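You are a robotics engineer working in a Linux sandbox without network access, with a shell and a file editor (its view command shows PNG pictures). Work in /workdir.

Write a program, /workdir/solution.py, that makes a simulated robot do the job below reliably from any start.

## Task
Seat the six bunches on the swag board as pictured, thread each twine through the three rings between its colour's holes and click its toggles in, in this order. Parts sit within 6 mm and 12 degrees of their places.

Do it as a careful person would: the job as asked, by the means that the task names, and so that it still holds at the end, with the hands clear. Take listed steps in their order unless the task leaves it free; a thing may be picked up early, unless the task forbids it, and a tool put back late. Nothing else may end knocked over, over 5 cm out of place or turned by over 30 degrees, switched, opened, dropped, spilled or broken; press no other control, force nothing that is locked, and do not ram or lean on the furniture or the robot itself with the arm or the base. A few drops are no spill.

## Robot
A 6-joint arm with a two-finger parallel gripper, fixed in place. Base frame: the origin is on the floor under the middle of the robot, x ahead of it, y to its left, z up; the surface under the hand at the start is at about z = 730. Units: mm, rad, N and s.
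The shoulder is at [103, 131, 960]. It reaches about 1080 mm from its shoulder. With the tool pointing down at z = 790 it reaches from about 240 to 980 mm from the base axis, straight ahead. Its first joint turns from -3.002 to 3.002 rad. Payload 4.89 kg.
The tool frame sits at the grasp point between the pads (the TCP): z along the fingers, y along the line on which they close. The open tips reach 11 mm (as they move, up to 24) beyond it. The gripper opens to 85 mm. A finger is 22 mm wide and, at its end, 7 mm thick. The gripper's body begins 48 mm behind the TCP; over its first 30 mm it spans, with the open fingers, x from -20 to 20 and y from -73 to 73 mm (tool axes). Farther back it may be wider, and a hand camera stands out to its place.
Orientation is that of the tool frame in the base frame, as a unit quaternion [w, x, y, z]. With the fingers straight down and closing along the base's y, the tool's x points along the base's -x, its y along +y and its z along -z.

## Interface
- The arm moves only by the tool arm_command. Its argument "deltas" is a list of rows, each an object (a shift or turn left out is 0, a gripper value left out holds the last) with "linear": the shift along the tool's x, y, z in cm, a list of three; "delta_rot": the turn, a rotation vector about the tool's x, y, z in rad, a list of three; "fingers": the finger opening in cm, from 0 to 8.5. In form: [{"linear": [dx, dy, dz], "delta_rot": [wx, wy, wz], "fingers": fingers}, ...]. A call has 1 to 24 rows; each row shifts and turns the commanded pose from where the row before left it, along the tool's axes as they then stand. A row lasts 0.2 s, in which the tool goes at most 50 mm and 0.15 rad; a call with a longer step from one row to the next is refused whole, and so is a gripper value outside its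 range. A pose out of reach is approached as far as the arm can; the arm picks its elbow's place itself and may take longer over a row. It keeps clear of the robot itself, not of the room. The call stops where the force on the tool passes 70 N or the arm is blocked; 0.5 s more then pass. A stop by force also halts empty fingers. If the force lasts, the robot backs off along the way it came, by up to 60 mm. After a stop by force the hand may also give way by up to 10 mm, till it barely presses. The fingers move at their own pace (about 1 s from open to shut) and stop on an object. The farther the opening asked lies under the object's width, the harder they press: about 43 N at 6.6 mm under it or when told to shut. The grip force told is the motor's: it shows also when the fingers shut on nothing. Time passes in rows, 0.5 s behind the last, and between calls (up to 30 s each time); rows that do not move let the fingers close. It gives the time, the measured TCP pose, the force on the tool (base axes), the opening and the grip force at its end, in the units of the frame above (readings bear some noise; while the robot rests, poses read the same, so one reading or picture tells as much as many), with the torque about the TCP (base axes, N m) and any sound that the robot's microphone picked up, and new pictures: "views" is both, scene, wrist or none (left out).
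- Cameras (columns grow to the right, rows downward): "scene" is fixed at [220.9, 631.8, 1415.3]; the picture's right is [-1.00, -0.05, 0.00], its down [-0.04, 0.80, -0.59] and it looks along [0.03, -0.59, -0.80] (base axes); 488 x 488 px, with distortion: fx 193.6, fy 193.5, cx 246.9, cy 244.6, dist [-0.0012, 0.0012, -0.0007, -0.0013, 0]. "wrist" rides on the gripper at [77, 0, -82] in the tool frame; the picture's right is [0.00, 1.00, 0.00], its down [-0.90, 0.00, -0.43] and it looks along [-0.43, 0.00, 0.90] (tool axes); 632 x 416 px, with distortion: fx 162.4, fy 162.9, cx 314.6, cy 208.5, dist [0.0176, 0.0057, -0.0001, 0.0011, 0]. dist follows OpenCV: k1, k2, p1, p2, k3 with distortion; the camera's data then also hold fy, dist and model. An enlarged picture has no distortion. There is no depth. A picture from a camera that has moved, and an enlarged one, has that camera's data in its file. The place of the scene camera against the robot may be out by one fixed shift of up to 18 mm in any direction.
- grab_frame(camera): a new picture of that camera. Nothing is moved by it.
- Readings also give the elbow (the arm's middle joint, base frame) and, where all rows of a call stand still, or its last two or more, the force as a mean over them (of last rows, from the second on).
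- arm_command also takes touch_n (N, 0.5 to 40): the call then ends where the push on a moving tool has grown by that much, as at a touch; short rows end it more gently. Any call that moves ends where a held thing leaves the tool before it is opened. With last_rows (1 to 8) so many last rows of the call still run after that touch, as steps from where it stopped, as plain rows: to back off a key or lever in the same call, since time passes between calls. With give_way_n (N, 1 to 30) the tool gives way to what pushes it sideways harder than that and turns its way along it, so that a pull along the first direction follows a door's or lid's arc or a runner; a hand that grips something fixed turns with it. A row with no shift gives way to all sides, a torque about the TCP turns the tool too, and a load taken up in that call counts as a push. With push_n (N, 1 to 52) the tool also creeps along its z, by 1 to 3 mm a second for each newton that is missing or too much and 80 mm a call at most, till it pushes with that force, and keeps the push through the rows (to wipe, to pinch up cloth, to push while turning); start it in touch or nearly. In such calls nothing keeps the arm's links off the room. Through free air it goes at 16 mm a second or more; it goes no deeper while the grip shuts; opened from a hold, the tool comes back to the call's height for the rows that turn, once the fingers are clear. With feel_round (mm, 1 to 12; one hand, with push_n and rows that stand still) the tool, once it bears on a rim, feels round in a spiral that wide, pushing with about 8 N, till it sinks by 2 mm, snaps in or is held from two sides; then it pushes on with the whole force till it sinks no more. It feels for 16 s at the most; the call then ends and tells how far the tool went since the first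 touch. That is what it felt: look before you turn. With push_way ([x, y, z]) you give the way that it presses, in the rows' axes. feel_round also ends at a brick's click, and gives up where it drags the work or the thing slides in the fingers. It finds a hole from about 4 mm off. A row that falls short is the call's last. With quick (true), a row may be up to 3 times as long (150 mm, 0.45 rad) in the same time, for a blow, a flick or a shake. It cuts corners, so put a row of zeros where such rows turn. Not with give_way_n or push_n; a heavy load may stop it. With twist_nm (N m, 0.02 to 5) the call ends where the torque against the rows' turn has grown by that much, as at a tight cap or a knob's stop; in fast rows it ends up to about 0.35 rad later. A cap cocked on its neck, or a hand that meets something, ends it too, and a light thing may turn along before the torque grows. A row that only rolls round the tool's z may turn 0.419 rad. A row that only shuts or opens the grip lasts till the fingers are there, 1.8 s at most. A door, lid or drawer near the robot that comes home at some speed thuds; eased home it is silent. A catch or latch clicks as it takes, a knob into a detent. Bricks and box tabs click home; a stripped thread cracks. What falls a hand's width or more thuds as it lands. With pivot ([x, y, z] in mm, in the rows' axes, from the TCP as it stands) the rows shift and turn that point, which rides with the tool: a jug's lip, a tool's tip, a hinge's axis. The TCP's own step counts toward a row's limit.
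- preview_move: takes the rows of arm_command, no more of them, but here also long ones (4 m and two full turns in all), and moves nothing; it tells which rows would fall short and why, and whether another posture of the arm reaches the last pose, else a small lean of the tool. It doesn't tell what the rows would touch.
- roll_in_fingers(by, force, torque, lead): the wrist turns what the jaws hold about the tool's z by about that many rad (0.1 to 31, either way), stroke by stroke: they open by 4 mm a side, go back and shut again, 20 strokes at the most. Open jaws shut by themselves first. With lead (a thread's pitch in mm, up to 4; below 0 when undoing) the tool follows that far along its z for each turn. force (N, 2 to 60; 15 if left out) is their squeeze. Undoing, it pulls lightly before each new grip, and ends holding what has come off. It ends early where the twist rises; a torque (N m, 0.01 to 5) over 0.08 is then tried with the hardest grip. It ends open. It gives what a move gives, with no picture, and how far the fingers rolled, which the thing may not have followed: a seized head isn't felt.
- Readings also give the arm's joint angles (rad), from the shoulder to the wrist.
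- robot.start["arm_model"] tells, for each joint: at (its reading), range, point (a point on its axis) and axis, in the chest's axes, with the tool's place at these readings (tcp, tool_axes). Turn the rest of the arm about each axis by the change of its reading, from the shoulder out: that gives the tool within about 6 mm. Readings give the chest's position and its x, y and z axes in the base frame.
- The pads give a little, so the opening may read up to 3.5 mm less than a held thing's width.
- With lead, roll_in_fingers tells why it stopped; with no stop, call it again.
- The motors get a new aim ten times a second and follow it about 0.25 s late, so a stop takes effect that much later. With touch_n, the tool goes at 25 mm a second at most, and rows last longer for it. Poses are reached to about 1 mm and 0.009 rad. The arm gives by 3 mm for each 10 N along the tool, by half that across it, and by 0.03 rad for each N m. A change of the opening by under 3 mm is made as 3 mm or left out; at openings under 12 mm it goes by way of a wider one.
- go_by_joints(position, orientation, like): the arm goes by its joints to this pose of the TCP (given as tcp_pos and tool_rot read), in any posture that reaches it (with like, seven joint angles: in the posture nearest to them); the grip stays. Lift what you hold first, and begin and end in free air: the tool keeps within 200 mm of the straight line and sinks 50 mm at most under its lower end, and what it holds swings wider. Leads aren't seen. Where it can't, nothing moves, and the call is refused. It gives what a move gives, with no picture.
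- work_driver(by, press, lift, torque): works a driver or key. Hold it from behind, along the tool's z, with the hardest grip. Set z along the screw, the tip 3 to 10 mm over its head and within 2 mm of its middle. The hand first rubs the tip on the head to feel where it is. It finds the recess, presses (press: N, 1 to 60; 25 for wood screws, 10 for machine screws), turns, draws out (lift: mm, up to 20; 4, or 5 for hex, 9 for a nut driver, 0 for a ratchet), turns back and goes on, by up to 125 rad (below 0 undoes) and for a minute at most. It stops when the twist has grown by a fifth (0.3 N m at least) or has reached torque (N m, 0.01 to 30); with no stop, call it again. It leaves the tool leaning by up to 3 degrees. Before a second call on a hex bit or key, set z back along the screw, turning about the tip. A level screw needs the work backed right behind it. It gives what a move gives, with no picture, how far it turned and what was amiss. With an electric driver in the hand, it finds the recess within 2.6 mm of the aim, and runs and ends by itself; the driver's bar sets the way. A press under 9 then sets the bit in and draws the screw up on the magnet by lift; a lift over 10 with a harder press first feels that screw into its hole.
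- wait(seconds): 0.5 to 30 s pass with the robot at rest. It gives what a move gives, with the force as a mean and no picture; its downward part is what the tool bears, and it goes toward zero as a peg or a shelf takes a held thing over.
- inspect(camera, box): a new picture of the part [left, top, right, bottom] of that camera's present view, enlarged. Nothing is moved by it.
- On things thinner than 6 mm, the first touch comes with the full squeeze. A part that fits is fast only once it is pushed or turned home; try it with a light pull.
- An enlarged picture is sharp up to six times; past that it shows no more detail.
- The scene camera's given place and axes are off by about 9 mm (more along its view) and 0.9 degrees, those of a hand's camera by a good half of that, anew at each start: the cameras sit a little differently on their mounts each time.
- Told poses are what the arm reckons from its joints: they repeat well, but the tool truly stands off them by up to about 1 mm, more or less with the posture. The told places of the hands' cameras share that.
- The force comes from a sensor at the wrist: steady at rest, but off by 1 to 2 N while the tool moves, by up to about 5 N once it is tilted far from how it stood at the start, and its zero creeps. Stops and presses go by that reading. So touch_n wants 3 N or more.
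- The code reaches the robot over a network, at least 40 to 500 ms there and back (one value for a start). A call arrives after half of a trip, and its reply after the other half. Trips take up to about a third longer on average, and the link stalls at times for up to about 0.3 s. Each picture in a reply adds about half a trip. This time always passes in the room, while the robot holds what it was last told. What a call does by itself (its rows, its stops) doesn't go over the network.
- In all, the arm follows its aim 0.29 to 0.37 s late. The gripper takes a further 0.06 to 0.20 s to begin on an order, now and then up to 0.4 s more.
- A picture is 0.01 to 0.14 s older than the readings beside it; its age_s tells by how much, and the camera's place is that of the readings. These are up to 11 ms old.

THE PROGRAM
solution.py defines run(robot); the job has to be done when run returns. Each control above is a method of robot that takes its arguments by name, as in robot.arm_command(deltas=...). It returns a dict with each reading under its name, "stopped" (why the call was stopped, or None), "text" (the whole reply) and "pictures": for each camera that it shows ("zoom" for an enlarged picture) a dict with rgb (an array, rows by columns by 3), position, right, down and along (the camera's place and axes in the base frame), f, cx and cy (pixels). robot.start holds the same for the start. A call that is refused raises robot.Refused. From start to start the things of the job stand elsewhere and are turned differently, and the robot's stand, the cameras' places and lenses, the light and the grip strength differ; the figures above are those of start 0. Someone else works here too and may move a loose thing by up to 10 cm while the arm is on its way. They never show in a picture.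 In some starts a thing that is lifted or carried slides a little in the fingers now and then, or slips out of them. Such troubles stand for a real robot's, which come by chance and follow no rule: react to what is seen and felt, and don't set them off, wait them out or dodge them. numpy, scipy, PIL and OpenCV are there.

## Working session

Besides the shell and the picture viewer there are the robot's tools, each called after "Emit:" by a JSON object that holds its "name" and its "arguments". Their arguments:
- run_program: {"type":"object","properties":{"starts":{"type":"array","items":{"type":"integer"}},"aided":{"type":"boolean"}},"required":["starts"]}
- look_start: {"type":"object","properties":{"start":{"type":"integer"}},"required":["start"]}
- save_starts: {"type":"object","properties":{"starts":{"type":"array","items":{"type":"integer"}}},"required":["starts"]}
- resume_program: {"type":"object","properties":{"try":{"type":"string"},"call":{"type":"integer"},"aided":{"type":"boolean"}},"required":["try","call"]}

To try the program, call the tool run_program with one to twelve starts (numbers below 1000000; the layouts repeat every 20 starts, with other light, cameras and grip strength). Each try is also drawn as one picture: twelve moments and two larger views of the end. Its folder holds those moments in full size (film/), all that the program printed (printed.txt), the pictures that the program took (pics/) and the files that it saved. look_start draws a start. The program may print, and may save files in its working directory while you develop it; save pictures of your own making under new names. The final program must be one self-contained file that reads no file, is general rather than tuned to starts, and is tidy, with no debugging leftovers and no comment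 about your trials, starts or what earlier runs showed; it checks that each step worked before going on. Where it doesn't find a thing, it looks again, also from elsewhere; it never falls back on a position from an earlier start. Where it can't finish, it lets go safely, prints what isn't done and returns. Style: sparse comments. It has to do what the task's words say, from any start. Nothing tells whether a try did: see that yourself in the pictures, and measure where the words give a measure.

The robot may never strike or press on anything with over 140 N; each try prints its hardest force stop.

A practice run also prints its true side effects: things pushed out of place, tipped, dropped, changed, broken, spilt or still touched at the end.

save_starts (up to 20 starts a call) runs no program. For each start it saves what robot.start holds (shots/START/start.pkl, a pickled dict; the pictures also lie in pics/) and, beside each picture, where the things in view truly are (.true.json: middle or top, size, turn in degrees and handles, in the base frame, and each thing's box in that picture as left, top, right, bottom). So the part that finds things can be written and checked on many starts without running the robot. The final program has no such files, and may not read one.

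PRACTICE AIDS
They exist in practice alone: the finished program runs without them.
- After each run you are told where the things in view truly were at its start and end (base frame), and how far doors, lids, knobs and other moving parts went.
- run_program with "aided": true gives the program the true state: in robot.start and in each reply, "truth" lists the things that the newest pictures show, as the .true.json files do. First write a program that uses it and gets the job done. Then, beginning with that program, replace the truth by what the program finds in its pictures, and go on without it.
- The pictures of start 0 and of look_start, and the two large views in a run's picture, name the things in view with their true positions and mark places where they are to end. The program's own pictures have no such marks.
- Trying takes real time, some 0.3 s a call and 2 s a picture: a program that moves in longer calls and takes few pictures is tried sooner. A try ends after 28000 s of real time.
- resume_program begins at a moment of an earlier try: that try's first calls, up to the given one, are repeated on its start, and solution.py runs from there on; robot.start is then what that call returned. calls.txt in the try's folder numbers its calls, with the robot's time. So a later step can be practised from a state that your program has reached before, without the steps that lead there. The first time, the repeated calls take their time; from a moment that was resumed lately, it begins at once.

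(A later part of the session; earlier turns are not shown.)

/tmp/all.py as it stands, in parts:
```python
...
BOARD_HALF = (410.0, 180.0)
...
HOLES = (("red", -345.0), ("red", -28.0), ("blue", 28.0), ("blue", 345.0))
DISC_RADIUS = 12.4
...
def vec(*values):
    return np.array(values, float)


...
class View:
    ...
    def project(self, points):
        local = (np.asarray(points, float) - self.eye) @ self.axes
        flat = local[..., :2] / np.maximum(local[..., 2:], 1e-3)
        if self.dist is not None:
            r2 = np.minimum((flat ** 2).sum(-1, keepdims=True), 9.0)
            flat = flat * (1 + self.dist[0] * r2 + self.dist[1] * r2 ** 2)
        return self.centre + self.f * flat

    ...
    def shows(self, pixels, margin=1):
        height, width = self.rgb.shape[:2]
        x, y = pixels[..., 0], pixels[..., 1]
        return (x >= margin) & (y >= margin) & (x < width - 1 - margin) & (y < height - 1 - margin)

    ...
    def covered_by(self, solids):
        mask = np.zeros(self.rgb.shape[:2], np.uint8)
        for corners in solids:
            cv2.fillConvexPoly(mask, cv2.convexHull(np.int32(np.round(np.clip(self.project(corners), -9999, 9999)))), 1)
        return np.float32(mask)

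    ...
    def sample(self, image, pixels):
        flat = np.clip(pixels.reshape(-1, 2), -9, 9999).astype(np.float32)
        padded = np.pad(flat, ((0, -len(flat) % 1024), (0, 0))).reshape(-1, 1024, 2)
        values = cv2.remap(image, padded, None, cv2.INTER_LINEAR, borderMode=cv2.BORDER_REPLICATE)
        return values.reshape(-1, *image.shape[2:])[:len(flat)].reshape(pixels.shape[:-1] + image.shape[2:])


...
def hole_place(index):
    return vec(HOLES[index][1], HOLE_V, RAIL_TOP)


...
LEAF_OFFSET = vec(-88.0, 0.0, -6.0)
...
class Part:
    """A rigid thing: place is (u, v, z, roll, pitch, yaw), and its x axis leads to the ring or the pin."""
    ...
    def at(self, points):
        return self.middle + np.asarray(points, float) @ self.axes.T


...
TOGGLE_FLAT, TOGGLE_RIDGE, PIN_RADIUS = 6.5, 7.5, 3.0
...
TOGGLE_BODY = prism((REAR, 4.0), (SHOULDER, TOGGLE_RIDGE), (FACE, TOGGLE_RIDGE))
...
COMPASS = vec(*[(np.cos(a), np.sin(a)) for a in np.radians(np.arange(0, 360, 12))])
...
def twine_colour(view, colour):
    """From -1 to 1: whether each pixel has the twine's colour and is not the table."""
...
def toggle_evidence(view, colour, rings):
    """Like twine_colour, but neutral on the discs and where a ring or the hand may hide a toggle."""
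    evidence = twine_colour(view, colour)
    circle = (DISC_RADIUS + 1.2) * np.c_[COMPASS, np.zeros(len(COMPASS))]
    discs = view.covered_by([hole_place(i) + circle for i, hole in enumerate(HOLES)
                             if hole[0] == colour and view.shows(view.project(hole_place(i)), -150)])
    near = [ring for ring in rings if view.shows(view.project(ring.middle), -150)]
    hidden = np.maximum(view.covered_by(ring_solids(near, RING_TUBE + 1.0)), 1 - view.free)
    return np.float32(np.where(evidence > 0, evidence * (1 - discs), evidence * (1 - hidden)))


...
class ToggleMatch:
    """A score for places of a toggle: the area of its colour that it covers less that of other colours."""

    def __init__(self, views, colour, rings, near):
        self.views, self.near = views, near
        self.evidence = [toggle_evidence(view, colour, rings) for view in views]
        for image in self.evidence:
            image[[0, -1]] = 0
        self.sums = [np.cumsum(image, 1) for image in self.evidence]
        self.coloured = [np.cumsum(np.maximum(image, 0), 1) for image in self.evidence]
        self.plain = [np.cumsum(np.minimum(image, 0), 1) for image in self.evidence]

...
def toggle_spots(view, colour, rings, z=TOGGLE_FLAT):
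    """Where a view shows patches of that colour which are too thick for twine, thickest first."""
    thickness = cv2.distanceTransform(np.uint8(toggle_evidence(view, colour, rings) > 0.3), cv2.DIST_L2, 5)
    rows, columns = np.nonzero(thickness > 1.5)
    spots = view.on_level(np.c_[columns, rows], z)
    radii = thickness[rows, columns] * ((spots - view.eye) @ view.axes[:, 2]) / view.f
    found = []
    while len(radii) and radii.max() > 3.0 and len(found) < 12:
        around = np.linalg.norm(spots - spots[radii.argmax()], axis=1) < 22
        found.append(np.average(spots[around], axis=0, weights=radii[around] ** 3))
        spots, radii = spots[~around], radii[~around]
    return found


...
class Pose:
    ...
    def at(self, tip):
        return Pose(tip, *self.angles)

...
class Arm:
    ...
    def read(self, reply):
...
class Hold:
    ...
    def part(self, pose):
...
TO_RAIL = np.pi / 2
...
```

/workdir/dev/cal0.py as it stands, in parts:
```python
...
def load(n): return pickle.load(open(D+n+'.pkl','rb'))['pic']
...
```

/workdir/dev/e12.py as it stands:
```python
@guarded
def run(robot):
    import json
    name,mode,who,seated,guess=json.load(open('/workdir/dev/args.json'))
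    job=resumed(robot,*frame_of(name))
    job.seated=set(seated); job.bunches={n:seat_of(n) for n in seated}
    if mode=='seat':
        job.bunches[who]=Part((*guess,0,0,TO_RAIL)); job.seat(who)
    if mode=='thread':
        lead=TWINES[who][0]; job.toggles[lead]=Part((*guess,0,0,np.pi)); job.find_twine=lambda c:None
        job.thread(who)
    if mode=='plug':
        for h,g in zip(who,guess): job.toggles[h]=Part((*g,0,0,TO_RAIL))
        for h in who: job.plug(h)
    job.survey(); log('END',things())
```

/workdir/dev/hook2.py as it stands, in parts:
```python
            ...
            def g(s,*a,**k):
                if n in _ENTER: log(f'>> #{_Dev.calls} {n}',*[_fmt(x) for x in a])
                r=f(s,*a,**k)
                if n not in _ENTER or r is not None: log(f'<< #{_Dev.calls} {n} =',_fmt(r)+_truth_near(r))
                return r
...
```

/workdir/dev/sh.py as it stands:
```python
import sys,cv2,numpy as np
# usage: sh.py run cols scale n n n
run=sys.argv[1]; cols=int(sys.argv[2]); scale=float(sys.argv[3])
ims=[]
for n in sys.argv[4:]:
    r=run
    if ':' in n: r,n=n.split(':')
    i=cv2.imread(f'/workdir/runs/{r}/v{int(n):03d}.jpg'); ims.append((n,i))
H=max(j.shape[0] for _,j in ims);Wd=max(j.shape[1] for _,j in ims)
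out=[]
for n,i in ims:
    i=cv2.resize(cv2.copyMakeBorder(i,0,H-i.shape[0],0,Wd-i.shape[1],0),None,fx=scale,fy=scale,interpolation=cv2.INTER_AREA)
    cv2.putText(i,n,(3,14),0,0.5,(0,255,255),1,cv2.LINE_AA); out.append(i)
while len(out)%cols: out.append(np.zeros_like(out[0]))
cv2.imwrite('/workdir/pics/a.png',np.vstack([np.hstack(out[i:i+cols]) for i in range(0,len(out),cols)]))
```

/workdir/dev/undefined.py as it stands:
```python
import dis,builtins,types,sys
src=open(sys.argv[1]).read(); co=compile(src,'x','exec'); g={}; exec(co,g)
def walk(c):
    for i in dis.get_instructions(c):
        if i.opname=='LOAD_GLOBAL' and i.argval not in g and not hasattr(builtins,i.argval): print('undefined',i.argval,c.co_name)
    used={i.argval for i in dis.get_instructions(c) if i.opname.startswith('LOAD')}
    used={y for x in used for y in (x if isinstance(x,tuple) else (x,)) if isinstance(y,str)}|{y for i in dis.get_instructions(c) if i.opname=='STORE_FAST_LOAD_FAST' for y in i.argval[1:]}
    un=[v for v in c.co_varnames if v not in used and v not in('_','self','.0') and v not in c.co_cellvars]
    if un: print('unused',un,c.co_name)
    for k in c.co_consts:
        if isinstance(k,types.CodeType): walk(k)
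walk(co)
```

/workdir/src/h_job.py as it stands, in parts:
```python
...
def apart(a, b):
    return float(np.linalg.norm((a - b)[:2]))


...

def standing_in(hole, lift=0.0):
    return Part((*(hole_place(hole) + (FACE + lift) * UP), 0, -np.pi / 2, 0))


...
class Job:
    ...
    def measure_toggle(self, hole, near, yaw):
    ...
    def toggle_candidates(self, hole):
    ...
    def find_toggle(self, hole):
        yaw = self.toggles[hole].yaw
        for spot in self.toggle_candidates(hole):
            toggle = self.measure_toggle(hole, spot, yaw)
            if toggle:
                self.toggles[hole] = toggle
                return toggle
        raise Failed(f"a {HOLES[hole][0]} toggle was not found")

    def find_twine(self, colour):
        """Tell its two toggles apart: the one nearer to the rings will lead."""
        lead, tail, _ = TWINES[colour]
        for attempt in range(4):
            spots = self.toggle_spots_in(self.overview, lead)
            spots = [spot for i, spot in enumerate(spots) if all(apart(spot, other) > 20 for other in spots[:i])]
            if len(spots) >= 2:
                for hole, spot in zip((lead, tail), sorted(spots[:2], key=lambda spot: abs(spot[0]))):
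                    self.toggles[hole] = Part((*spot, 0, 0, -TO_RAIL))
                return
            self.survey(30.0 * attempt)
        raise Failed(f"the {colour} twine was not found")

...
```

```bash
cd /workdir; grep -E 'look' runs/045_start60/log.txt | tail -12; python3 dev/sh.py 045_start60 3 0.7 64 65 66 67 68 71; grep END runs/045_start60/log.txt | sed 's/array//g'
```

```text
#191 look v063 work/g/thread/g/seat/g/measure_bunch/look_at
#193 look v064 work/g/thread/g/seat/g/measure_bunch/look_at
#196 look v065 work/g/thread/g/feed/take_toggle/_take2/g/take
#206 look v066 work/g/thread/find_toggle/g/measure_toggle/look_at
#208 look v067 work/g/thread/find_toggle/toggle_candidates/look_at
#210 look v068 work/g/thread/find_toggle/toggle_candidates/g/survey
#212 look v069 work/g/thread/find_toggle/toggle_candidates/g/survey
#214 look v070 work/g/thread/find_toggle/toggle_candidates/g/survey
#216 look v071 work/g/thread/find_toggle/toggle_candidates/g/survey
#218 look v072 work/g/thread/find_toggle/g/measure_toggle/look_at
#221 look v073 
#223 look v074 
END [('willow', ([-275.7,   75.3,   17.7]), 0, 0), ('bud', ([-185.2,   73.9,   17.7]), 0, 0), ('berry', ([-95.4,  74.6,  17.7]), 0, 0), ('fern', ([94.1, 74.6, 17.7]), 0, 0), ('heather', ([184.6,  74.5,  17.7]), 0, 0), ('eucalyptus', ([275.1,  74.5,  17.7]), 0, 0), ('red twine', ([-369.1,   -2.4,    2.7]), None, None), ('blue twine', ([364.2,  -0.5,   1.7]), None, None), ('blue toggle', ([ 386.1, -139.8,    5.7]), 0, 90), ('blue toggle', ([ 342.2, -139.8,    5.7]), 0, 90), ('swag board', ([-1.4, -1.1,  1.7]), 0, 0), ('swag leaflet', ([  53. , -370.9,  121.7]), 169, 0)]
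```

View /workdir/pics/a.png

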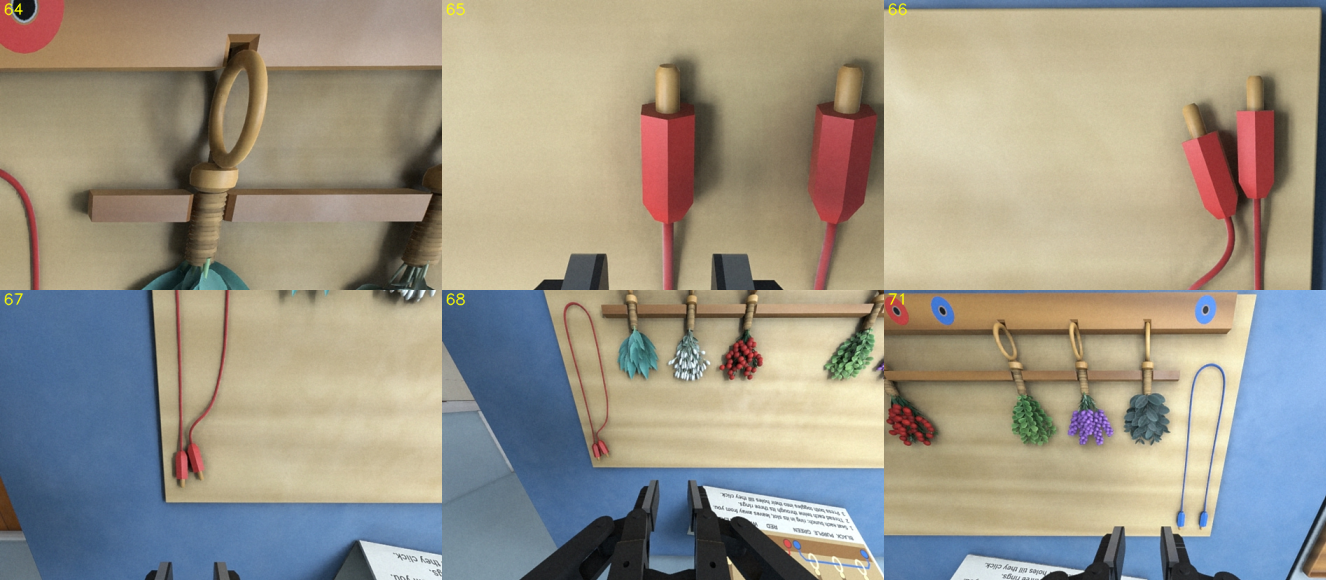

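```bash
cd /workdir; grep -n -E 'toggle_evidence|ToggleMatch|toggle_spots|toggle_at_spot' src/*.py; sed -n 1,40p src/a_core.py; grep -n -A12 'def covered_by' src/a_core.py; cat src/g_locate.py; grep -n 'HOLES =' -A3 src/*.py
```

```text
src/d_toggle.py:41:def toggle_evidence(view, colour, rings):
src/d_toggle.py:81:class ToggleMatch:
src/d_toggle.py:86:        self.evidence = [toggle_evidence(view, colour, rings) for view in views]
src/d_toggle.py:123:def toggle_spots(view, colour, rings, z=TOGGLE_FLAT):
src/d_toggle.py:125:    thickness = cv2.distanceTransform(np.uint8(toggle_evidence(view, colour, rings) > 0.3), cv2.DIST_L2, 5)
src/d_toggle.py:150:def toggle_at_spot(views, colour, rings, spot):
src/d_toggle.py:152:    match = ToggleMatch(views, colour, rings, spot)
src/h_job.py:236:    def toggle_spots_in(self, views, hole, z=TOGGLE_FLAT):
src/h_job.py:239:        return [spot for view in views for spot in toggle_spots(view, colour, rings, z)
src/h_job.py:246:            spot = min(self.toggle_spots_in([first], hole, near[2]), key=lambda spot: apart(spot, near), default=None)
src/h_job.py:251:                toggle = toggle_at_spot(views, HOLES[hole][0], self.rings, spot)
src/h_job.py:264:        yield from sorted(self.toggle_spots_in([self.look_at(near, TO_RAIL, 30, 140, 220.0)], hole),
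src/h_job.py:268:            yield from sorted(self.toggle_spots_in(self.overview, hole), key=lambda spot: apart(spot, near))[:3]
src/h_job.py:283:            spots = self.toggle_spots_in(self.overview, lead)
src/h_job.py:294:            return ToggleMatch([view], HOLES[hole][0], self.rings, toggle.middle).quality(toggle.place) > 0.3
src/h_job.py:505:            agreed = sum(view.sample(toggle_evidence(view, colour, [ring]), view.project(opening)) for view in views)
src/h_job.py:547:        match = ToggleMatch(views, HOLES[hole][0], self.rings, home.middle)
src/h_job.py:606:        twine = np.min([view.sample(toggle_evidence(view, HOLES[hole][0], []), view.project(spokes))
"""Seat six bunches on the swag board, thread both twines and click their toggles in.

Work is done in the board's frame, in mm: u along the board toward the blue end,
v toward the rail with the holes, z up from the board's face.
"""
from functools import cached_property
from itertools import product

import cv2
import numpy as np
from scipy import ndimage
from scipy.optimize import least_squares
from scipy.spatial.transform import Rotation

BOARD_HALF = (410.0, 180.0)
BOARD_THICKNESS = 11.0
TABLE_HEIGHT = 730.0
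RAIL_TOP = 16.0
RAIL_EDGE = 141.4
# Boxes as (u0, u1, v0, v1, top): the rail with the holes, the rail with the notches.
RAILS = ((-380.0, 380.0, RAIL_EDGE, 174.0, RAIL_TOP), (-320.0, 320.0, 90.0, 100.0, 13.0))
HOLE_V = 158.0
HOLES = (("red", -345.0), ("red", -28.0), ("blue", 28.0), ("blue", 345.0))
DISC_RADIUS = 12.4
SLOTS = (-275.0, -185.0, -95.0, 95.0, 185.0, 275.0)
SEAT_V = 128.0
RING_RADIUS, RING_TUBE, RING_HEIGHT = 15.5, 2.6, 18.2

TIP = 24.0
FINGER_HALF_WIDTH, FINGER_THICKNESS = 11.0, 7.0
CAMERA_IN_TOOL = np.array([77.0, 0.0, -82.0])
UP = np.array([0.0, 0.0, 1.0])
SIX_WAYS = np.vstack([np.eye(3), -np.eye(3)])


class Failed(Exception):
    pass


def vec(*values):
156:    def covered_by(self, solids):
157-        mask = np.zeros(self.rgb.shape[:2], np.uint8)
158-        for corners in solids:
159-            cv2.fillConvexPoly(mask, cv2.convexHull(np.int32(np.round(np.clip(self.project(corners), -9999, 9999)))), 1)
160-        return np.float32(mask)
161-
162-    @cached_property
163-    def edges(self):
164-        """Thin edges as (cos, sin) of twice their normal's angle, weighted by how distinct they are."""
165-        red, green, blue = np.moveaxis(cv2.GaussianBlur(self.logs, (0, 0), 0.8), -1, 0)
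166-        layers = np.dstack([0.3 * red + 0.5 * green + 0.2 * blue, 2 * (red - green), 1.5 * (green - blue)])
167-        dx, dy = cv2.Sobel(layers, -1, 1, 0) / 8, cv2.Sobel(layers, -1, 0, 1) / 8
168-        xx, yy, xy = (dx * dx).sum(-1), (dy * dy).sum(-1), (dx * dy).sum(-1)
# ---------------------------------------------------------------- measuring the board

TO_RAIL = np.pi / 2


def locate_board(arm):
    """Find the board, then measure it and the hand camera's mounting on the four discs."""
    views = [View(picture, Frame()) for picture in arm.robot.start["pictures"].values()]
    for attempt in range(4):
        for guess in board_guesses(views):
            arm.use_frame(guess)
            arm.move(Pose((40 * attempt, 0, 230 + 30 * attempt), TO_RAIL), fingers=30)
            ends = vec((-470, HOLE_V, RAIL_TOP), (0, HOLE_V, RAIL_TOP), (470, HOLE_V, RAIL_TOP))
            frame = frame_from_discs([arm.look(ends[:2], 60), arm.look(ends[1:], 60)], guess)
            if frame is not None:
                arm.use_frame(frame)
                if measure_board(arm):
                    return
            views.append(View(arm.look().picture, Frame()))
        views.append(View(arm.robot.grab_frame(camera="scene")["pictures"]["scene"], Frame()))
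    raise Failed("the swag board was not found")


def measure_board(arm):
    middle = vec(0, HOLE_V, RAIL_TOP)
    stations = [((1, 2), Pose.viewing(middle, 250, TO_RAIL)),
                ((0,), Pose.viewing(hole_place(0), 160, TO_RAIL)),
                ((1, 2), Pose.viewing(middle, 175, 0.15, 0.2, -0.45)),
                ((1, 2), Pose.viewing(middle, 150, TO_RAIL, -0.2)),
                ((1, 2), Pose.viewing(middle, 175, np.pi - 0.15, 0.2, -0.45)),
                ((3,), Pose.viewing(hole_place(3), 160, TO_RAIL))]
    sightings = []
    for holes, station in stations:
        arm.move(station)
        view = arm.look([hole_place(hole) for hole in holes], 28)
        for hole in holes:
            sightings += [(view.picture, hole, rim) for place, rim in find_discs(view, HOLES[hole][0])
                          if np.linalg.norm(place - hole_place(hole)) < 25]
    if len(sightings) < 8 or not {0, 3} & {hole for _, hole, _ in sightings}:
        return False
    frame, mount, misfit = calibrate(sightings, arm.frame)
    if misfit > 0.6:
        return False
    arm.mount = mount
    arm.use_frame(frame)
    return True


src/a_core.py:23:HOLES = (("red", -345.0), ("red", -28.0), ("blue", 28.0), ("blue", 345.0))
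src/a_core.py-24-DISC_RADIUS = 12.4
src/a_core.py-25-SLOTS = (-275.0, -185.0, -95.0, 95.0, 185.0, 275.0)
src/a_core.py-26-SEAT_V = 128.0
```

```bash
cd /workdir; python3 - <<'E'
def sub(p,*pairs):
    s=open(p).read()
    for a,b in pairs:
        assert s.count(a)==1,(a,s.count(a))
        s=s.replace(a,b)
    open(p,'w').write(s)
sub('src/a_core.py',("from functools import cached_property","from functools import cached_property, partial"))
sub('src/d_toggle.py',
('''def toggle_evidence(view, colour, rings):
    """Like twine_colour, but neutral on the discs and where a ring or the hand may hide a toggle."""
    evidence = twine_colour(view, colour)
    circle = (DISC_RADIUS + 1.2) * np.c_[COMPASS, np.zeros(len(COMPASS))]
    discs = view.covered_by([hole_place(i) + circle for i, hole in enumerate(HOLES)
                             if hole[0] == colour and view.shows(view.project(hole_place(i)), -150)])
''','''def toggle_evidence(view, colour, rings=(), twin=None):
    """Like twine_colour, but neutral on the discs, on a twin toggle and where a ring or the hand may hide a toggle."""
    evidence = twine_colour(view, colour)
    circle = (DISC_RADIUS + 1.2) * np.c_[COMPASS, np.zeros(len(COMPASS))]
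    solids = [hole_place(i) + circle for i, hole in enumerate(HOLES) if hole[0] == colour]
    solids += [twin.at(1.1 * TOGGLE_BODY)] if twin else []
    alike = view.covered_by([solid for solid in solids if view.shows(view.project(solid.mean(0)), -150)])
'''),
("evidence * (1 - discs)","evidence * (1 - alike)"),
("def __init__(self, views, colour, rings, near):","def __init__(self, views, evidence, near):"),
("self.evidence = [toggle_evidence(view, colour, rings) for view in views]\n        for image in self.evidence:","images = [evidence(view) for view in views]\n        for image in images:"),
("self.sums = [np.cumsum(image, 1) for image in self.evidence]","self.sums = [np.cumsum(image, 1) for image in images]"),
("np.maximum(image, 0), 1) for image in self.evidence]","np.maximum(image, 0), 1) for image in images]"),
("np.minimum(image, 0), 1) for image in self.evidence]","np.minimum(image, 0), 1) for image in images]"),
("def toggle_spots(view, colour, rings, z=TOGGLE_FLAT):","def toggle_spots(view, evidence, z):"),
("patches of that colour which","patches of a toggle's colour which"),
("np.uint8(toggle_evidence(view, colour, rings) > 0.3)","np.uint8(evidence(view) > 0.3)"),
("def toggle_at_spot(views, colour, rings, spot):","def toggle_at_spot(views, evidence, spot):"),
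("ToggleMatch(views, colour, rings, spot)","ToggleMatch(views, evidence, spot)"),
)
sub('src/h_job.py',
('''def standing_in(''','''def twin_of(hole):
    return next(other for other in range(len(HOLES)) if other != hole and HOLES[other][0] == HOLES[hole][0])


def standing_in('''),
('''    def toggle_spots_in(self, views, hole, z=TOGGLE_FLAT):
        colour, rings = HOLES[hole][0], self.rings
        others = [part.middle for other, part in self.toggles.items() if other != hole and HOLES[other][0] == colour]
        return [spot for view in views for spot in toggle_spots(view, colour, rings, z)
                if (np.abs(spot[:2]) < vec(*BOARD_HALF) + 70).all() and all(apart(spot, other) > 20 for other in others)
                and all(apart(spot, bunch.at(LEAF_OFFSET)) > 45 for bunch in rings)]
''','''    def evidence_for(self, hole):
        return partial(toggle_evidence, colour=HOLES[hole][0], rings=self.rings, twin=self.toggles.get(twin_of(hole)))

    def toggle_spots_in(self, views, hole, z=TOGGLE_FLAT):
        twin = self.toggles.get(twin_of(hole))
        return [spot for view in views for spot in toggle_spots(view, self.evidence_for(hole), z)
                if (np.abs(spot[:2]) < vec(*BOARD_HALF) + 70).all() and (not twin or apart(spot, twin.middle) > 11)
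                and all(apart(spot, bunch.at(LEAF_OFFSET)) > 45 for bunch in self.rings)]
'''),
("toggle_at_spot(views, HOLES[hole][0], self.rings, spot)","toggle_at_spot(views, self.evidence_for(hole), spot)"),
("ToggleMatch([view], HOLES[hole][0], self.rings, toggle.middle)","ToggleMatch([view], self.evidence_for(hole), toggle.middle)"),
("ToggleMatch(views, HOLES[hole][0], self.rings, home.middle)","ToggleMatch(views, self.evidence_for(hole), home.middle)"),
('''        twine = np.min([view.sample(toggle_evidence(view, HOLES[hole][0], []), view.project(spokes))
                        for view in views], 0)
''','''        twine = np.min([view.sample(toggle_evidence(view, HOLES[hole][0]), view.project(spokes)) for view in views], 0)
'''),
('''        yaw = self.toggles[hole].yaw
        for spot in self.toggle_candidates(hole):
            toggle = self.measure_toggle(hole, spot, yaw)
            if toggle:
                self.toggles[hole] = toggle
                return toggle
''','''        yaw, twin = self.toggles[hole].yaw, self.toggles[twin_of(hole)]
        for spot in self.toggle_candidates(hole):
            if toggle := self.measure_toggle(hole, spot, yaw):
                self.toggles[hole] = toggle
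                if apart(toggle.middle, twin.middle) < 30:
                    self.toggles[twin_of(hole)] = self.measure_toggle(twin_of(hole), twin.middle, twin.yaw) or twin
                return toggle
'''),
('''                    self.toggles[hole] = Part((*spot, 0, 0, -TO_RAIL))
                return
''','''                    self.toggles[hole] = Part((*spot, 0, 0, -TO_RAIL))
                self.find_toggle(tail)
                return
'''),
)
sub('dev/e12.py',
("    name,mode,who,seated,guess=json.load(open('/workdir/dev/args.json'))\n","    name,mode,who,seated,guess,*more=json.load(open('/workdir/dev/args.json'))\n"),
("    if mode=='seat':","    job.toggles={0:Part((-387,-135,6.5,0,0,-TO_RAIL)),3:Part((387,-135,6.5,0,0,-TO_RAIL))}\n    for h,g in (more[0] if more else {}).items(): job.toggles[int(h)]=standing_in(int(h)) if g=='in' else Part((*g[:3],0,0,np.radians(g[3])))\n    if mode=='seat':"),
)
E
cat src/[a-h]_*.py > /tmp/all.py; python3 dev/undefined.py /tmp/all.py; awk 'length>120' /tmp/all.py; grep -n -B1 -A25 '^class Part' src/a_core.py | head -40; grep -n 'self.evidence\b' src/*.py
echo '["045_start60","thread","red",["teal","white","red","green","purple","black"],[-343,-134,6.5]]' > dev/args.json; dev/mk e12; sed -n 203,207p runs/045_start60/calls.txt | cut -c1-120
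```

```text
203 406.4 s arm_command
204 408.3 s arm_command
205 410.0 s arm_command
206 410.5 s inspect
207 416.7 s arm_command
```

```bash
cd /workdir; grep -n -A16 '^class Part' src/*.py | head -30; for s in 57 61 62 56; do echo == $s; grep -E '^(DROP|>> .* (thread|plug))' runs/045_start$s/log.txt | tail -3; grep -n -E '>> .* nudge' runs/045_start$s/log.txt | head -3;  grep -E '>> .* nudge' runs/045_start$s/log.txt | wc -l; done
```

```text
src/c_bunch.py:17:class Part:
src/c_bunch.py-18-    """A rigid thing: place is (u, v, z, roll, pitch, yaw), and its x axis leads to the ring or the pin."""
src/c_bunch.py-19-
src/c_bunch.py-20-    def __init__(self, place, score=0.0):
src/c_bunch.py-21-        self.place, self.score = np.array(place, float), score
src/c_bunch.py-22-        self.middle, self.axes = self.place[:3], spin(*self.place[3:])
src/c_bunch.py-23-        self.roll, self.pitch, self.yaw = self.place[3:]
src/c_bunch.py-24-        self.axis = self.axes[:, 0]
src/c_bunch.py-25-
src/c_bunch.py-26-    def at(self, points):
src/c_bunch.py-27-        return self.middle + np.asarray(points, float) @ self.axes.T
src/c_bunch.py-28-
src/c_bunch.py-29-
src/c_bunch.py-30-def search(score, starts, spread, rounds, count=160):
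src/c_bunch.py-31-    """Climb to the best of score(places) by sampling ever more closely round the best places so far."""
src/c_bunch.py-32-    random = np.random.default_rng(0)
src/c_bunch.py-33-    places = np.atleast_2d(starts)
== 57
DROP at [-235.5  138.6   27.3] [-3.8  0.1  0.2] work/g/thread/g/feed
DROP at [-119.6  145.6   30.5] [ -0.2 -11.1   2.6] work/g/thread/g/draw/g/lay
DROP at [-141.6  129.1   26.9] [-5.2 -0.  -0.1] work/g/thread/g/feed
388:>> #283 nudge 1 [-226.1  125.6    6.5] r0 p0.0 y-50.0 s0.99
548:>> #402 nudge 1 [-138.7  120.2    6.5] r0 p0.0 y-2.1 s0.92
560:>> #412 nudge 1 [-138.7  120.1    6.5] r0 p0.0 y-1.3 s0.89
70
== 61
DROP at [-29.3  24.   65.3] [90.   0.  -0.4] work/seat_all/g/seat/g/place_bunch
>> #192 thread red
DROP at [-232.1  128.2   16.7] [-5.2 -0.3 -0. ] work/g/thread/g/feed
412:>> #298 nudge 1 [-229.2  118.4    6.5] r0 p0.0 y-7.6 s0.95
424:>> #308 nudge 1 [-228.8  118.4    6.5] r0 p0.0 y-8.8 s0.96
465:>> #336 nudge 1 [-228.5  118.6    6.5] r0 p0.0 y-2.1 s0.96
61
== 62
>> #273 thread blue
DROP at [241.6 157.6  27.4] [179.5   0.1   0.3] work/g/thread/g/feed
DROP at [232.4 134.8  26.4] [-175.7    0.2   -0.1] work/g/thread/g/feed
562:>> #422 nudge 2 [228.4 118.5   6.5] r0 p0.0 y-177.4 s0.92
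574:>> #432 nudge 2 [228.5 118.4   6.5] r0 p0.0 y-176.9 s0.91
615:>> #460 nudge 2 [228.3 120.1   6.5] r0 p0.0 y-176.4 s0.92
65
== 56
DROP at [-42.2 162.7  63.3] [30.9 -0.1  0.2] work/g/plug/g/insert
>> #715 plug 3
>> #736 plug 2
587:>> #449 nudge 2 [227.6 121.4   6.5] r0 p0.0 y-174.6 s0.97
599:>> #459 nudge 2 [227.8 121.5   6.5] r0 p0.0 y-174.8 s0.98
943:>> #740 nudge 2 [ 71.8 116.2  10.5] r-4 p-14.6 y139.9 s0.98
32
```

Emit:
{"name": "resume_program", "arguments": {"try": "045_start60", "call": 204, "aided": true}}

```text
start 60: the program ran to its end; ended at 703 s after 157 calls; force stops 0; side effects: none; picture: runs/046_start60/film.png
truly, at the start (base frame, mm): ringed willow bunch middle [539.0, -366.0, 759.0], turned 45.0 degrees; ringed bud bunch middle [688.0, -218.0, 759.0], turned 45.0 degrees; ringed berry bunch middle [391.0, -515.0, 759.0], turned 45.0 degrees; ringed fern bunch middle [762.0, -143.0, 759.0], turned 45.0 degrees; ringed heather bunch middle [465.0, -440.0, 759.0], turned 45.0 degrees; ringed eucalyptus bunch middle [614.0, -292.0, 759.0], turned 45.0 degrees; red twine middle [251.0, -520.0, 743.0]; blue twine middle [767.0, -3.0, 743.0]; blue toggle middle [881.0, -86.0, 747.0], turned 45.0 degrees; blue toggle middle [850.0, -117.0, 747.0], turned 45.0 degrees; swag board middle [509.0, -262.0, 743.0], turned 45.0 degrees
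truly, at the end (base frame, mm): ringed willow bunch middle [260.0, -402.0, 759.0], turned 44.0 degrees; ringed bud bunch middle [326.0, -339.0, 759.0], turned 45.0 degrees; ringed berry bunch middle [389.0, -275.0, 759.0], turned 45.0 degrees; ringed fern bunch middle [523.0, -141.0, 759.0], turned 45.0 degrees; ringed heather bunch middle [587.0, -77.0, 759.0], turned 45.0 degrees; ringed eucalyptus bunch middle [651.0, -13.0, 759.0], turned 45.0 degrees; red twine middle [284.0, -400.0, 748.0]; red toggle middle [332.0, -631.0, 747.0], turned 39.0 degrees; red toggle middle [357.0, -181.0, 763.0], turned -177.0 degrees; blue twine middle [767.0, -3.0, 743.0]; blue toggle middle [881.0, -86.0, 747.0], turned 45.0 degrees; blue toggle middle [850.0, -117.0, 747.0], turned 45.0 degrees; swag board middle [509.0, -262.0, 743.0], turned 45.0 degrees; swag leaflet middle [809.0, -485.0, 863.0], turned -146.0 degrees
```

```bash
cd /workdir; grep -E '^[^#]|STOP' runs/046_start60/log.txt | dev/f | head -24; grep -n -A3 'DROP' runs/045_start61/log.txt | tail -5 | cut -c1-160; grep -n -A3 'DROP' runs/045_start57/log.txt | tail -4 | cut -c1-160;  grep -n -A3 'DROP' runs/045_start62/log.txt | tail -4 | cut -c1-160; sed -n 925,945p runs/045_start56/log.txt | cut -c1-160
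echo '["045_start61","thread","red",["teal","white","red","green","purple","black"],[-229,119,6.5]]' > dev/args.json; dev/mk e12
```

```text
>> #0 thread red
<< #7 mt = [-371. -126.5 6.5] r0 p0.0 y-73.3 s0.97 | red e [0.8 0.3 0.8] -163 90
<< #12 mt = [-387.3 -134.5 6.5] r0 p0.0 y-89.6 s0.99 | red e [ 0.9 -0.1 0.8] 0 90
>> #12 fetch 1 [-371. -126.5 6.5] r0 p0.0 y-73.3 s0.97 -321.00
<< #13 best_grip = [Pose([-363.9 -152.7 4.1],[-73.3 -0. -16. ]), pin, 12.00]
<< #17 take = Hold([-27.6 0. -3.5],0)
>> #18 lay 1 Hold([-27.6 0. -3.5],0) -321.00
#22 move [-333.4 77.1 3.5] [38. 0. 0.] err [0.2 0.6 1.5] F [-0.4 0.7 1.5] o 5.5 STOP row 3: touch 462.7
<< #28 mt = [-351.4 54.6 6.5] r0 p0.0 y57.4 s0.99 | red e [ 1. -0.7 -2.2] -32 97
>> #29 seat teal
<< #33 measure_bunch = [-274.5 127.9 17.8] r0 p0.1 y89.9 s0.75 | willow err [ 1.1 0.8 -0.1] 0 0
>> #33 feed 1 [-351.4 54.6 6.5] r0 p0.0 y57.4 s0.99 Pose([-357.1 45.8 2.8],[57.4 0. 0. ]) [-274.5 127.9 17.8] r0 p0.1 y89.9 s0.75
<< #37 take = Hold([10.2 -0. -3.5],-0)
<< #46 mt = [-282.8 128.2 10.3] r-8 p22.3 y2.4 s0.97 | red e [ 0.6 -0. 0.3] -129 113
>> #46 draw 1 [-282.8 128.2 10.3] r-8 p22.3 y2.4 s0.97 [-274.5 127.9 17.8] r0 p0.1 y89.9 s0.75
<< #47 best_grip = [Pose([-256.3 133.2 14.5],[15.7 1.8 29.4]), pin, 12.00]
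<< #51 take = Hold([-26.5 0. 4.5],-24)
>> #53 lay 1 Hold([-26.5 0. 4.5],-24) -230.46
<< #62 mt = [-229.9 158.5 22.5] r0 p0.0 y1.9 s0.99 | red e [ 0.8 -0.2 0.8] 92 90
>> #69 seat white
<< #73 measure_bunch = [-184.4 127.2 17.8] r0 p-0.2 y89.8 s0.75 | bud err [0.7 1.4 0.2] 0 0
>> #73 feed 1 [-229.9 158.5 22.5] r0 p0.0 y1.9 s0.99 Pose([-240.4 158.1 18.8],[1.9 0. 0. ]) [-184.4 127.2 17.8] r0 p-0.2 y89.8 s0.75
<< #77 take = Hold([10.2 0. -3.9],0)
<< #86 mt = [-193.5 126.2 9.3] r-21 p17.8 y15.8 s0.99 | red e [ 0.1 -0.3 -1.1] 122 108
--
332:DROP at [-232.1  128.2   16.7] [-5.2 -0.3 -0. ] work/g/thread/g/feed
333-#249 fingers 23.7 23.2 0.1 F [ 0.1 -0.4  1.3]
334-#250 move [-232.1  128.3   24.9] [-5. -0. -0.] err [0.3 0.1 0.3] F [-0.3  0.  -0.4] o 23.2  391.7
335-#251 fingers 0 0.0 30.9 F [-0.6  0.  -0.1]
489:DROP at [-141.6  129.1   26.9] [-5.2 -0.  -0.1] work/g/thread/g/feed
490-#362 fingers 23.8 23.8 0.1 F [ 0.1 -0.4 -0.6]
491-#363 move [-141.6  128.9   34.9] [-5.  0. -0.] err [ 0.   0.4 -0.2] F [ 0.2 -0.5 -1.5] o 23.8  530.5
492-#364 fingers 0 0.0 29.3 F [ 0.6 -0.7 -1.5]
469:DROP at [232.4 134.8  26.4] [-175.7    0.2   -0.1] work/g/thread/g/feed
470-#364 fingers 23.8 23.6 0.2 F [-0.2  1.3  0.7]
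471-#365 move [232.5 134.7  34.7] [-176.    0.   -0.] err [-0.2  0.2  0.2] F [-0.4  0.8  0.5] o 23.6  575.7
472-#366 fingers 0 0.0 22.1 F [-0.5  1.1  0.2]
#732 move [345.8 184.1  50. ] [ 90. -39.   0.] err [-0.8 -0.  -1. ] F [-3.3 -0.8 -1.3] o 22.4  1159.9
#733 move [460.   97.8  66. ] [90.  0.  0.] err [ 0.1  0.4 -0.9] F [-1.7  0.3 -0.8] o 26.5  1162.8
#734 look v199 work/g/plug/g/lift_in_hole/look_at
#735 move [230.   97.8  66. ] [90.  0.  0.] err [ 0.5  0.5 -0. ] F [-1.1  0.1 -1.7] o 26.5  1165.2
#736 look v200 work/g/plug/g/lift_in_hole/look_at
<< #736 lift_in_hole = 0.01
>> #736 plug 2
#737 move [147.3 114.4  66. ] [139.   0.   0.] err [ 0.5 -0.   0.1] F [-0.9 -0.1 -0.9] o 26.5  1168.0
#738 look v201 work/g/plug/find_toggle/g/measure_toggle/look_at
#739 move [83.7 42.2 66. ] [139.   0.   0.] err [-0.4 -0.  -0.4] F [-0.8 -0.3 -0.7] o 26.5  1169.8
#740 look v202 work/g/plug/find_toggle/g/measure_toggle/look_at
<< #740 measure_toggle = [ 71.8 116.2  10.5] r-4 p-14.6 y139.9 s0.98 | blue toggle err [-1.1  1.1  1.6] 26 75
>> #740 fetch 2 [ 71.8 116.2  10.5] r-4 p-14.6 y139.9 s0.98 51.00
<< #740 best_grip = None
>> #740 tow 2 [ 71.8 116.2  10.5] r-4 p-14.6 y139.9 s0.98 20
<< #740 best_grip = None
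<< #740 tow = False
<< #740 best_grip = None
>> #740 nudge 2 [ 71.8 116.2  10.5] r-4 p-14.6 y139.9 s0.98
#742 move [ 82.4 103.3  40. ] [150.   0.   0.] err [ 0.2 -0.3 -0.4] F [-1.6 -0.2  0.2] o 0.0  1183.2
#743 move [ 82.4 103.3  17.1] [150.   0.   0.] err [ 0.5 -0.7  0.5] F [-1.4  0.3 -0.4] o 0.0  1185.6
```

Emit:
{"name": "resume_program", "arguments": {"try": "045_start61", "call": 251, "aided": true}}

```text
start 61: the program ran to its end; ended at 810 s after 232 calls; force stops 0; side effects: none; picture: runs/047_start61/film.png
truly, at the start (base frame, mm): ringed willow bunch middle [610.0, -507.0, 759.0], turned 45.0 degrees; ringed bud bunch middle [759.0, -359.0, 759.0], turned 45.0 degrees; ringed berry bunch middle [462.0, -656.0, 759.0], turned 45.0 degrees; ringed fern bunch middle [833.0, -284.0, 759.0], turned 45.0 degrees; ringed heather bunch middle [536.0, -582.0, 759.0], turned 45.0 degrees; ringed eucalyptus bunch middle [684.0, -433.0, 759.0], turned 45.0 degrees; red twine middle [322.0, -661.0, 743.0]; red toggle middle [404.0, -774.0, 747.0], turned 45.0 degrees; red toggle middle [435.0, -743.0, 747.0], turned 45.0 degrees; blue twine middle [838.0, -145.0, 743.0]; blue toggle middle [920.0, -258.0, 747.0], turned 45.0 degrees
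truly, at the end (base frame, mm): ringed willow bunch middle [331.0, -544.0, 759.0], turned 45.0 degrees; ringed bud bunch middle [396.0, -481.0, 759.0], turned 45.0 degrees; ringed berry bunch middle [460.0, -417.0, 759.0], turned 44.0 degrees; ringed fern bunch middle [594.0, -283.0, 759.0], turned 45.0 degrees; ringed heather bunch middle [656.0, -219.0, 759.0], turned 45.0 degrees; ringed eucalyptus bunch middle [720.0, -155.0, 759.0], turned 45.0 degrees; red twine middle [355.0, -543.0, 748.0]; red toggle middle [403.0, -773.0, 747.0], turned 42.0 degrees; red toggle middle [430.0, -324.0, 763.0], turned -178.0 degrees; blue twine middle [838.0, -145.0, 743.0]; blue toggle middle [952.0, -227.0, 747.0], turned 45.0 degrees; blue toggle middle [920.0, -258.0, 747.0], turned 45.0 degrees; swag board middle [580.0, -403.0, 743.0], turned 45.0 degrees; swag leaflet middle [948.0, -595.0, 863.0], turned -129.0 degrees
```

```bash
cd /workdir; grep -E '^[^#]|STOP' runs/047_start61/log.txt | dev/f | head -40
echo '["045_start56","plug",[2],["teal","white","red","green","purple","black"],[[72,116,10]],{"0":"in","1":"in","3":"in"}]' > dev/args.json; dev/mk e12
```

```text
>> #0 thread red
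<< #5 mt = [-222.4 131.4 6.5] r0 p0.0 y-21.4 s0.89 | red e [-1.4 -0.5 -0.6] 69 90
>> #11 fetch 1 [-222.4 131.4 6.5] r0 p0.0 y-21.4 s0.89 -231.00
>> #11 tow 1 [-222.4 131.4 6.5] r0 p0.0 y-21.4 s0.89 6.62
>> #11 roll_over 1 [-222.4 131.4 6.5] r0 p0.0 y-21.4 s0.89 [-225.4 132.6 6.5]
#14 move [-225.4 128.6 14.3] [ 90. -28. 0.] err [0.4 0.4 3.9] F [-0.8 -0.4 2.9] o 0.0 STOP row 7: touch 421.9
<< #20 mt = [-223.5 127.2 6.5] r0 p0.0 y-21.6 s0.95 | red e [-1.1 -0.4 0.4] 69 90
>> #20 fetch 1 [-223.5 127.2 6.5] r0 p0.0 y-21.6 s0.95 -231.00
>> #20 tow 1 [-223.5 127.2 6.5] r0 p0.0 y-21.6 s0.95 5.47
>> #20 roll_over 1 [-223.5 127.2 6.5] r0 p0.0 y-21.6 s0.95 [-226.5 128.4 6.5]
#23 move [-226.5 127.7 12.5] [ 90. -28. 0.] err [-0.2 -0. 4. ] F [-0.6 0.2 2.2] o 0.0 STOP row 7: touch 445.5
<< #29 mt = [-226.3 120.3 6.5] r0 p0.0 y-21.1 s0.96 | red e [-1. -0.2 0.4] 69 90
>> #29 fetch 1 [-226.3 120.3 6.5] r0 p0.0 y-21.1 s0.96 -231.00
>> #29 tow 1 [-226.3 120.3 6.5] r0 p0.0 y-21.1 s0.96 2.71
>> #29 line_up 1 [-226.3 120.3 6.5] r0 p0.0 y-21.1 s0.96
<< #38 mt = [-226.8 119.9 6.5] r0 p0.0 y-9.2 s0.96 | red e [-0.6 -0.5 0.4] 81 90
>> #38 fetch 1 [-226.8 119.9 6.5] r0 p0.0 y-9.2 s0.96 -231.00
>> #38 tow 1 [-226.8 119.9 6.5] r0 p0.0 y-9.2 s0.96 2.20
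<< #39 best_grip = [Pose([-256. 124.6 6.4],[170.8 24. -8. ]), twine, 12.00]
#43 move [-256. 124.6 6.4] [171. 24. -8.] err [-0.3 -0.1 -0.1] F [-0.4 1. 2.8] o 12.0 STOP row 9: touch 490.1
<< #44 take = Hold([-27.2 0. -12.3],24)
<< #52 mt = [-229.1 117.8 6.5] r0 p0.0 y-11.3 s0.94 | red e [-0.8 -0.6 0.4] 78 90
>> #52 fetch 1 [-229.1 117.8 6.5] r0 p0.0 y-11.3 s0.94 -231.00
>> #52 nudge 1 [-229.1 117.8 6.5] r0 p0.0 y-11.3 s0.94
#55 move [-220.3 108. 11.1] [90. 0. 0.] err [ 0.3 -0.4 3. ] F [-0.6 0.5 1.4] o 0.0 STOP row 10: touch 520.6
<< #62 mt = [-229.4 118.1 6.5] r0 p0.0 y-10.9 s0.94 | red e [-1.1 -0.3 0.4] 78 90
>> #62 fetch 1 [-229.4 118.1 6.5] r0 p0.0 y-10.9 s0.94 -231.00
>> #62 nudge 1 [-229.4 118.1 6.5] r0 p0.0 y-10.9 s0.94
#65 move [-218.6 112.9 11.1] [390. 0. 0.] err [ 0.1 -0.5 1.8] F [0.4 0.2 1.5] o 0.0 STOP row 10: touch 545.0
<< #72 mt = [-229. 117.9 6.5] r0 p0.0 y-11.5 s0.96 | red e [-0.7 -0.5 0.4] 78 90
>> #72 fetch 1 [-229. 117.9 6.5] r0 p0.0 y-11.5 s0.96 -231.00
>> #72 line_up 1 [-229. 117.9 6.5] r0 p0.0 y-11.5 s0.96
<< #81 mt = [-228.8 118.4 6.5] r0 p0.0 y-3.9 s0.96 | red e [-0.4 -0.8 0.4] 86 90
>> #81 fetch 1 [-228.8 118.4 6.5] r0 p0.0 y-3.9 s0.96 -231.00
>> #81 line_up 1 [-228.8 118.4 6.5] r0 p0.0 y-3.9 s0.96
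<< #90 mt = [-228.7 118.6 6.5] r0 p0.0 y-3.6 s0.96 | red e [-0.3 -0.6 0.4] 87 90
>> #90 fetch 1 [-228.7 118.6 6.5] r0 p0.0 y-3.6 s0.96 -231.00
>> #90 nudge 1 [-228.7 118.6 6.5] r0 p0.0 y-3.6 s0.96
#93 move [-220.5 108.7 11.1] [420. 0. 0.] err [-0.3 -0.7 2.9] F [-0.4 -0.4 2.1] o 0.0 STOP row 10: touch 600.8
<< #100 mt = [-228.8 118.5 6.5] r0 p0.0 y-3.8 s0.95 | red e [-0.4 -0.7 0.4] 87 90
```

Emit:
{"name": "resume_program", "arguments": {"try": "045_start56", "call": 736, "aided": true}}

```text
start 56: the program ran to its end; ended at 1604 s after 195 calls; force stops 0; side effects: none; picture: runs/048_start56/film.png
truly, at the start (base frame, mm): ringed willow bunch middle [575.0, -401.0, 759.0], turned 45.0 degrees; ringed bud bunch middle [723.0, -253.0, 759.0], turned 45.0 degrees; ringed berry bunch middle [464.0, -579.0, 759.0], turned -125.0 degrees; ringed fern bunch middle [797.0, -178.0, 759.0], turned 45.0 degrees; ringed heather bunch middle [501.0, -475.0, 759.0], turned 45.0 degrees; ringed eucalyptus bunch middle [649.0, -327.0, 759.0], turned 45.0 degrees; red twine middle [287.0, -555.0, 743.0]; red toggle middle [369.0, -668.0, 747.0], turned 45.0 degrees; red toggle middle [400.0, -637.0, 747.0], turned 45.0 degrees; blue twine middle [802.0, -38.0, 743.0]; blue toggle middle [916.0, -121.0, 747.0], turned 45.0 degrees; blue toggle middle [885.0, -152.0, 747.0], turned 45.0 degrees; swag board middle [545.0, -297.0, 743.0], turned 45.0 degrees
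truly, at the end (base frame, mm): ringed willow bunch middle [297.0, -439.0, 759.0], turned 45.0 degrees; ringed bud bunch middle [360.0, -375.0, 759.0], turned 45.0 degrees; ringed berry bunch middle [422.0, -309.0, 759.0], turned 45.0 degrees; ringed fern bunch middle [559.0, -176.0, 759.0], turned 45.0 degrees; ringed heather bunch middle [622.0, -113.0, 759.0], turned 45.0 degrees; ringed eucalyptus bunch middle [687.0, -49.0, 759.0], turned 45.0 degrees; red twine middle [292.0, -365.0, 755.0]; red toggle middle [188.0, -428.0, 767.0], turned 174.0 degrees; red toggle middle [412.0, -204.0, 767.0], turned -71.0 degrees; blue twine middle [609.0, -45.0, 755.0]; blue toggle middle [676.0, 60.0, 767.0], turned -134.0 degrees; blue toggle middle [452.0, -165.0, 767.0], turned 74.0 degrees; swag board middle [545.0, -297.0, 743.0], turned 45.0 degrees
```

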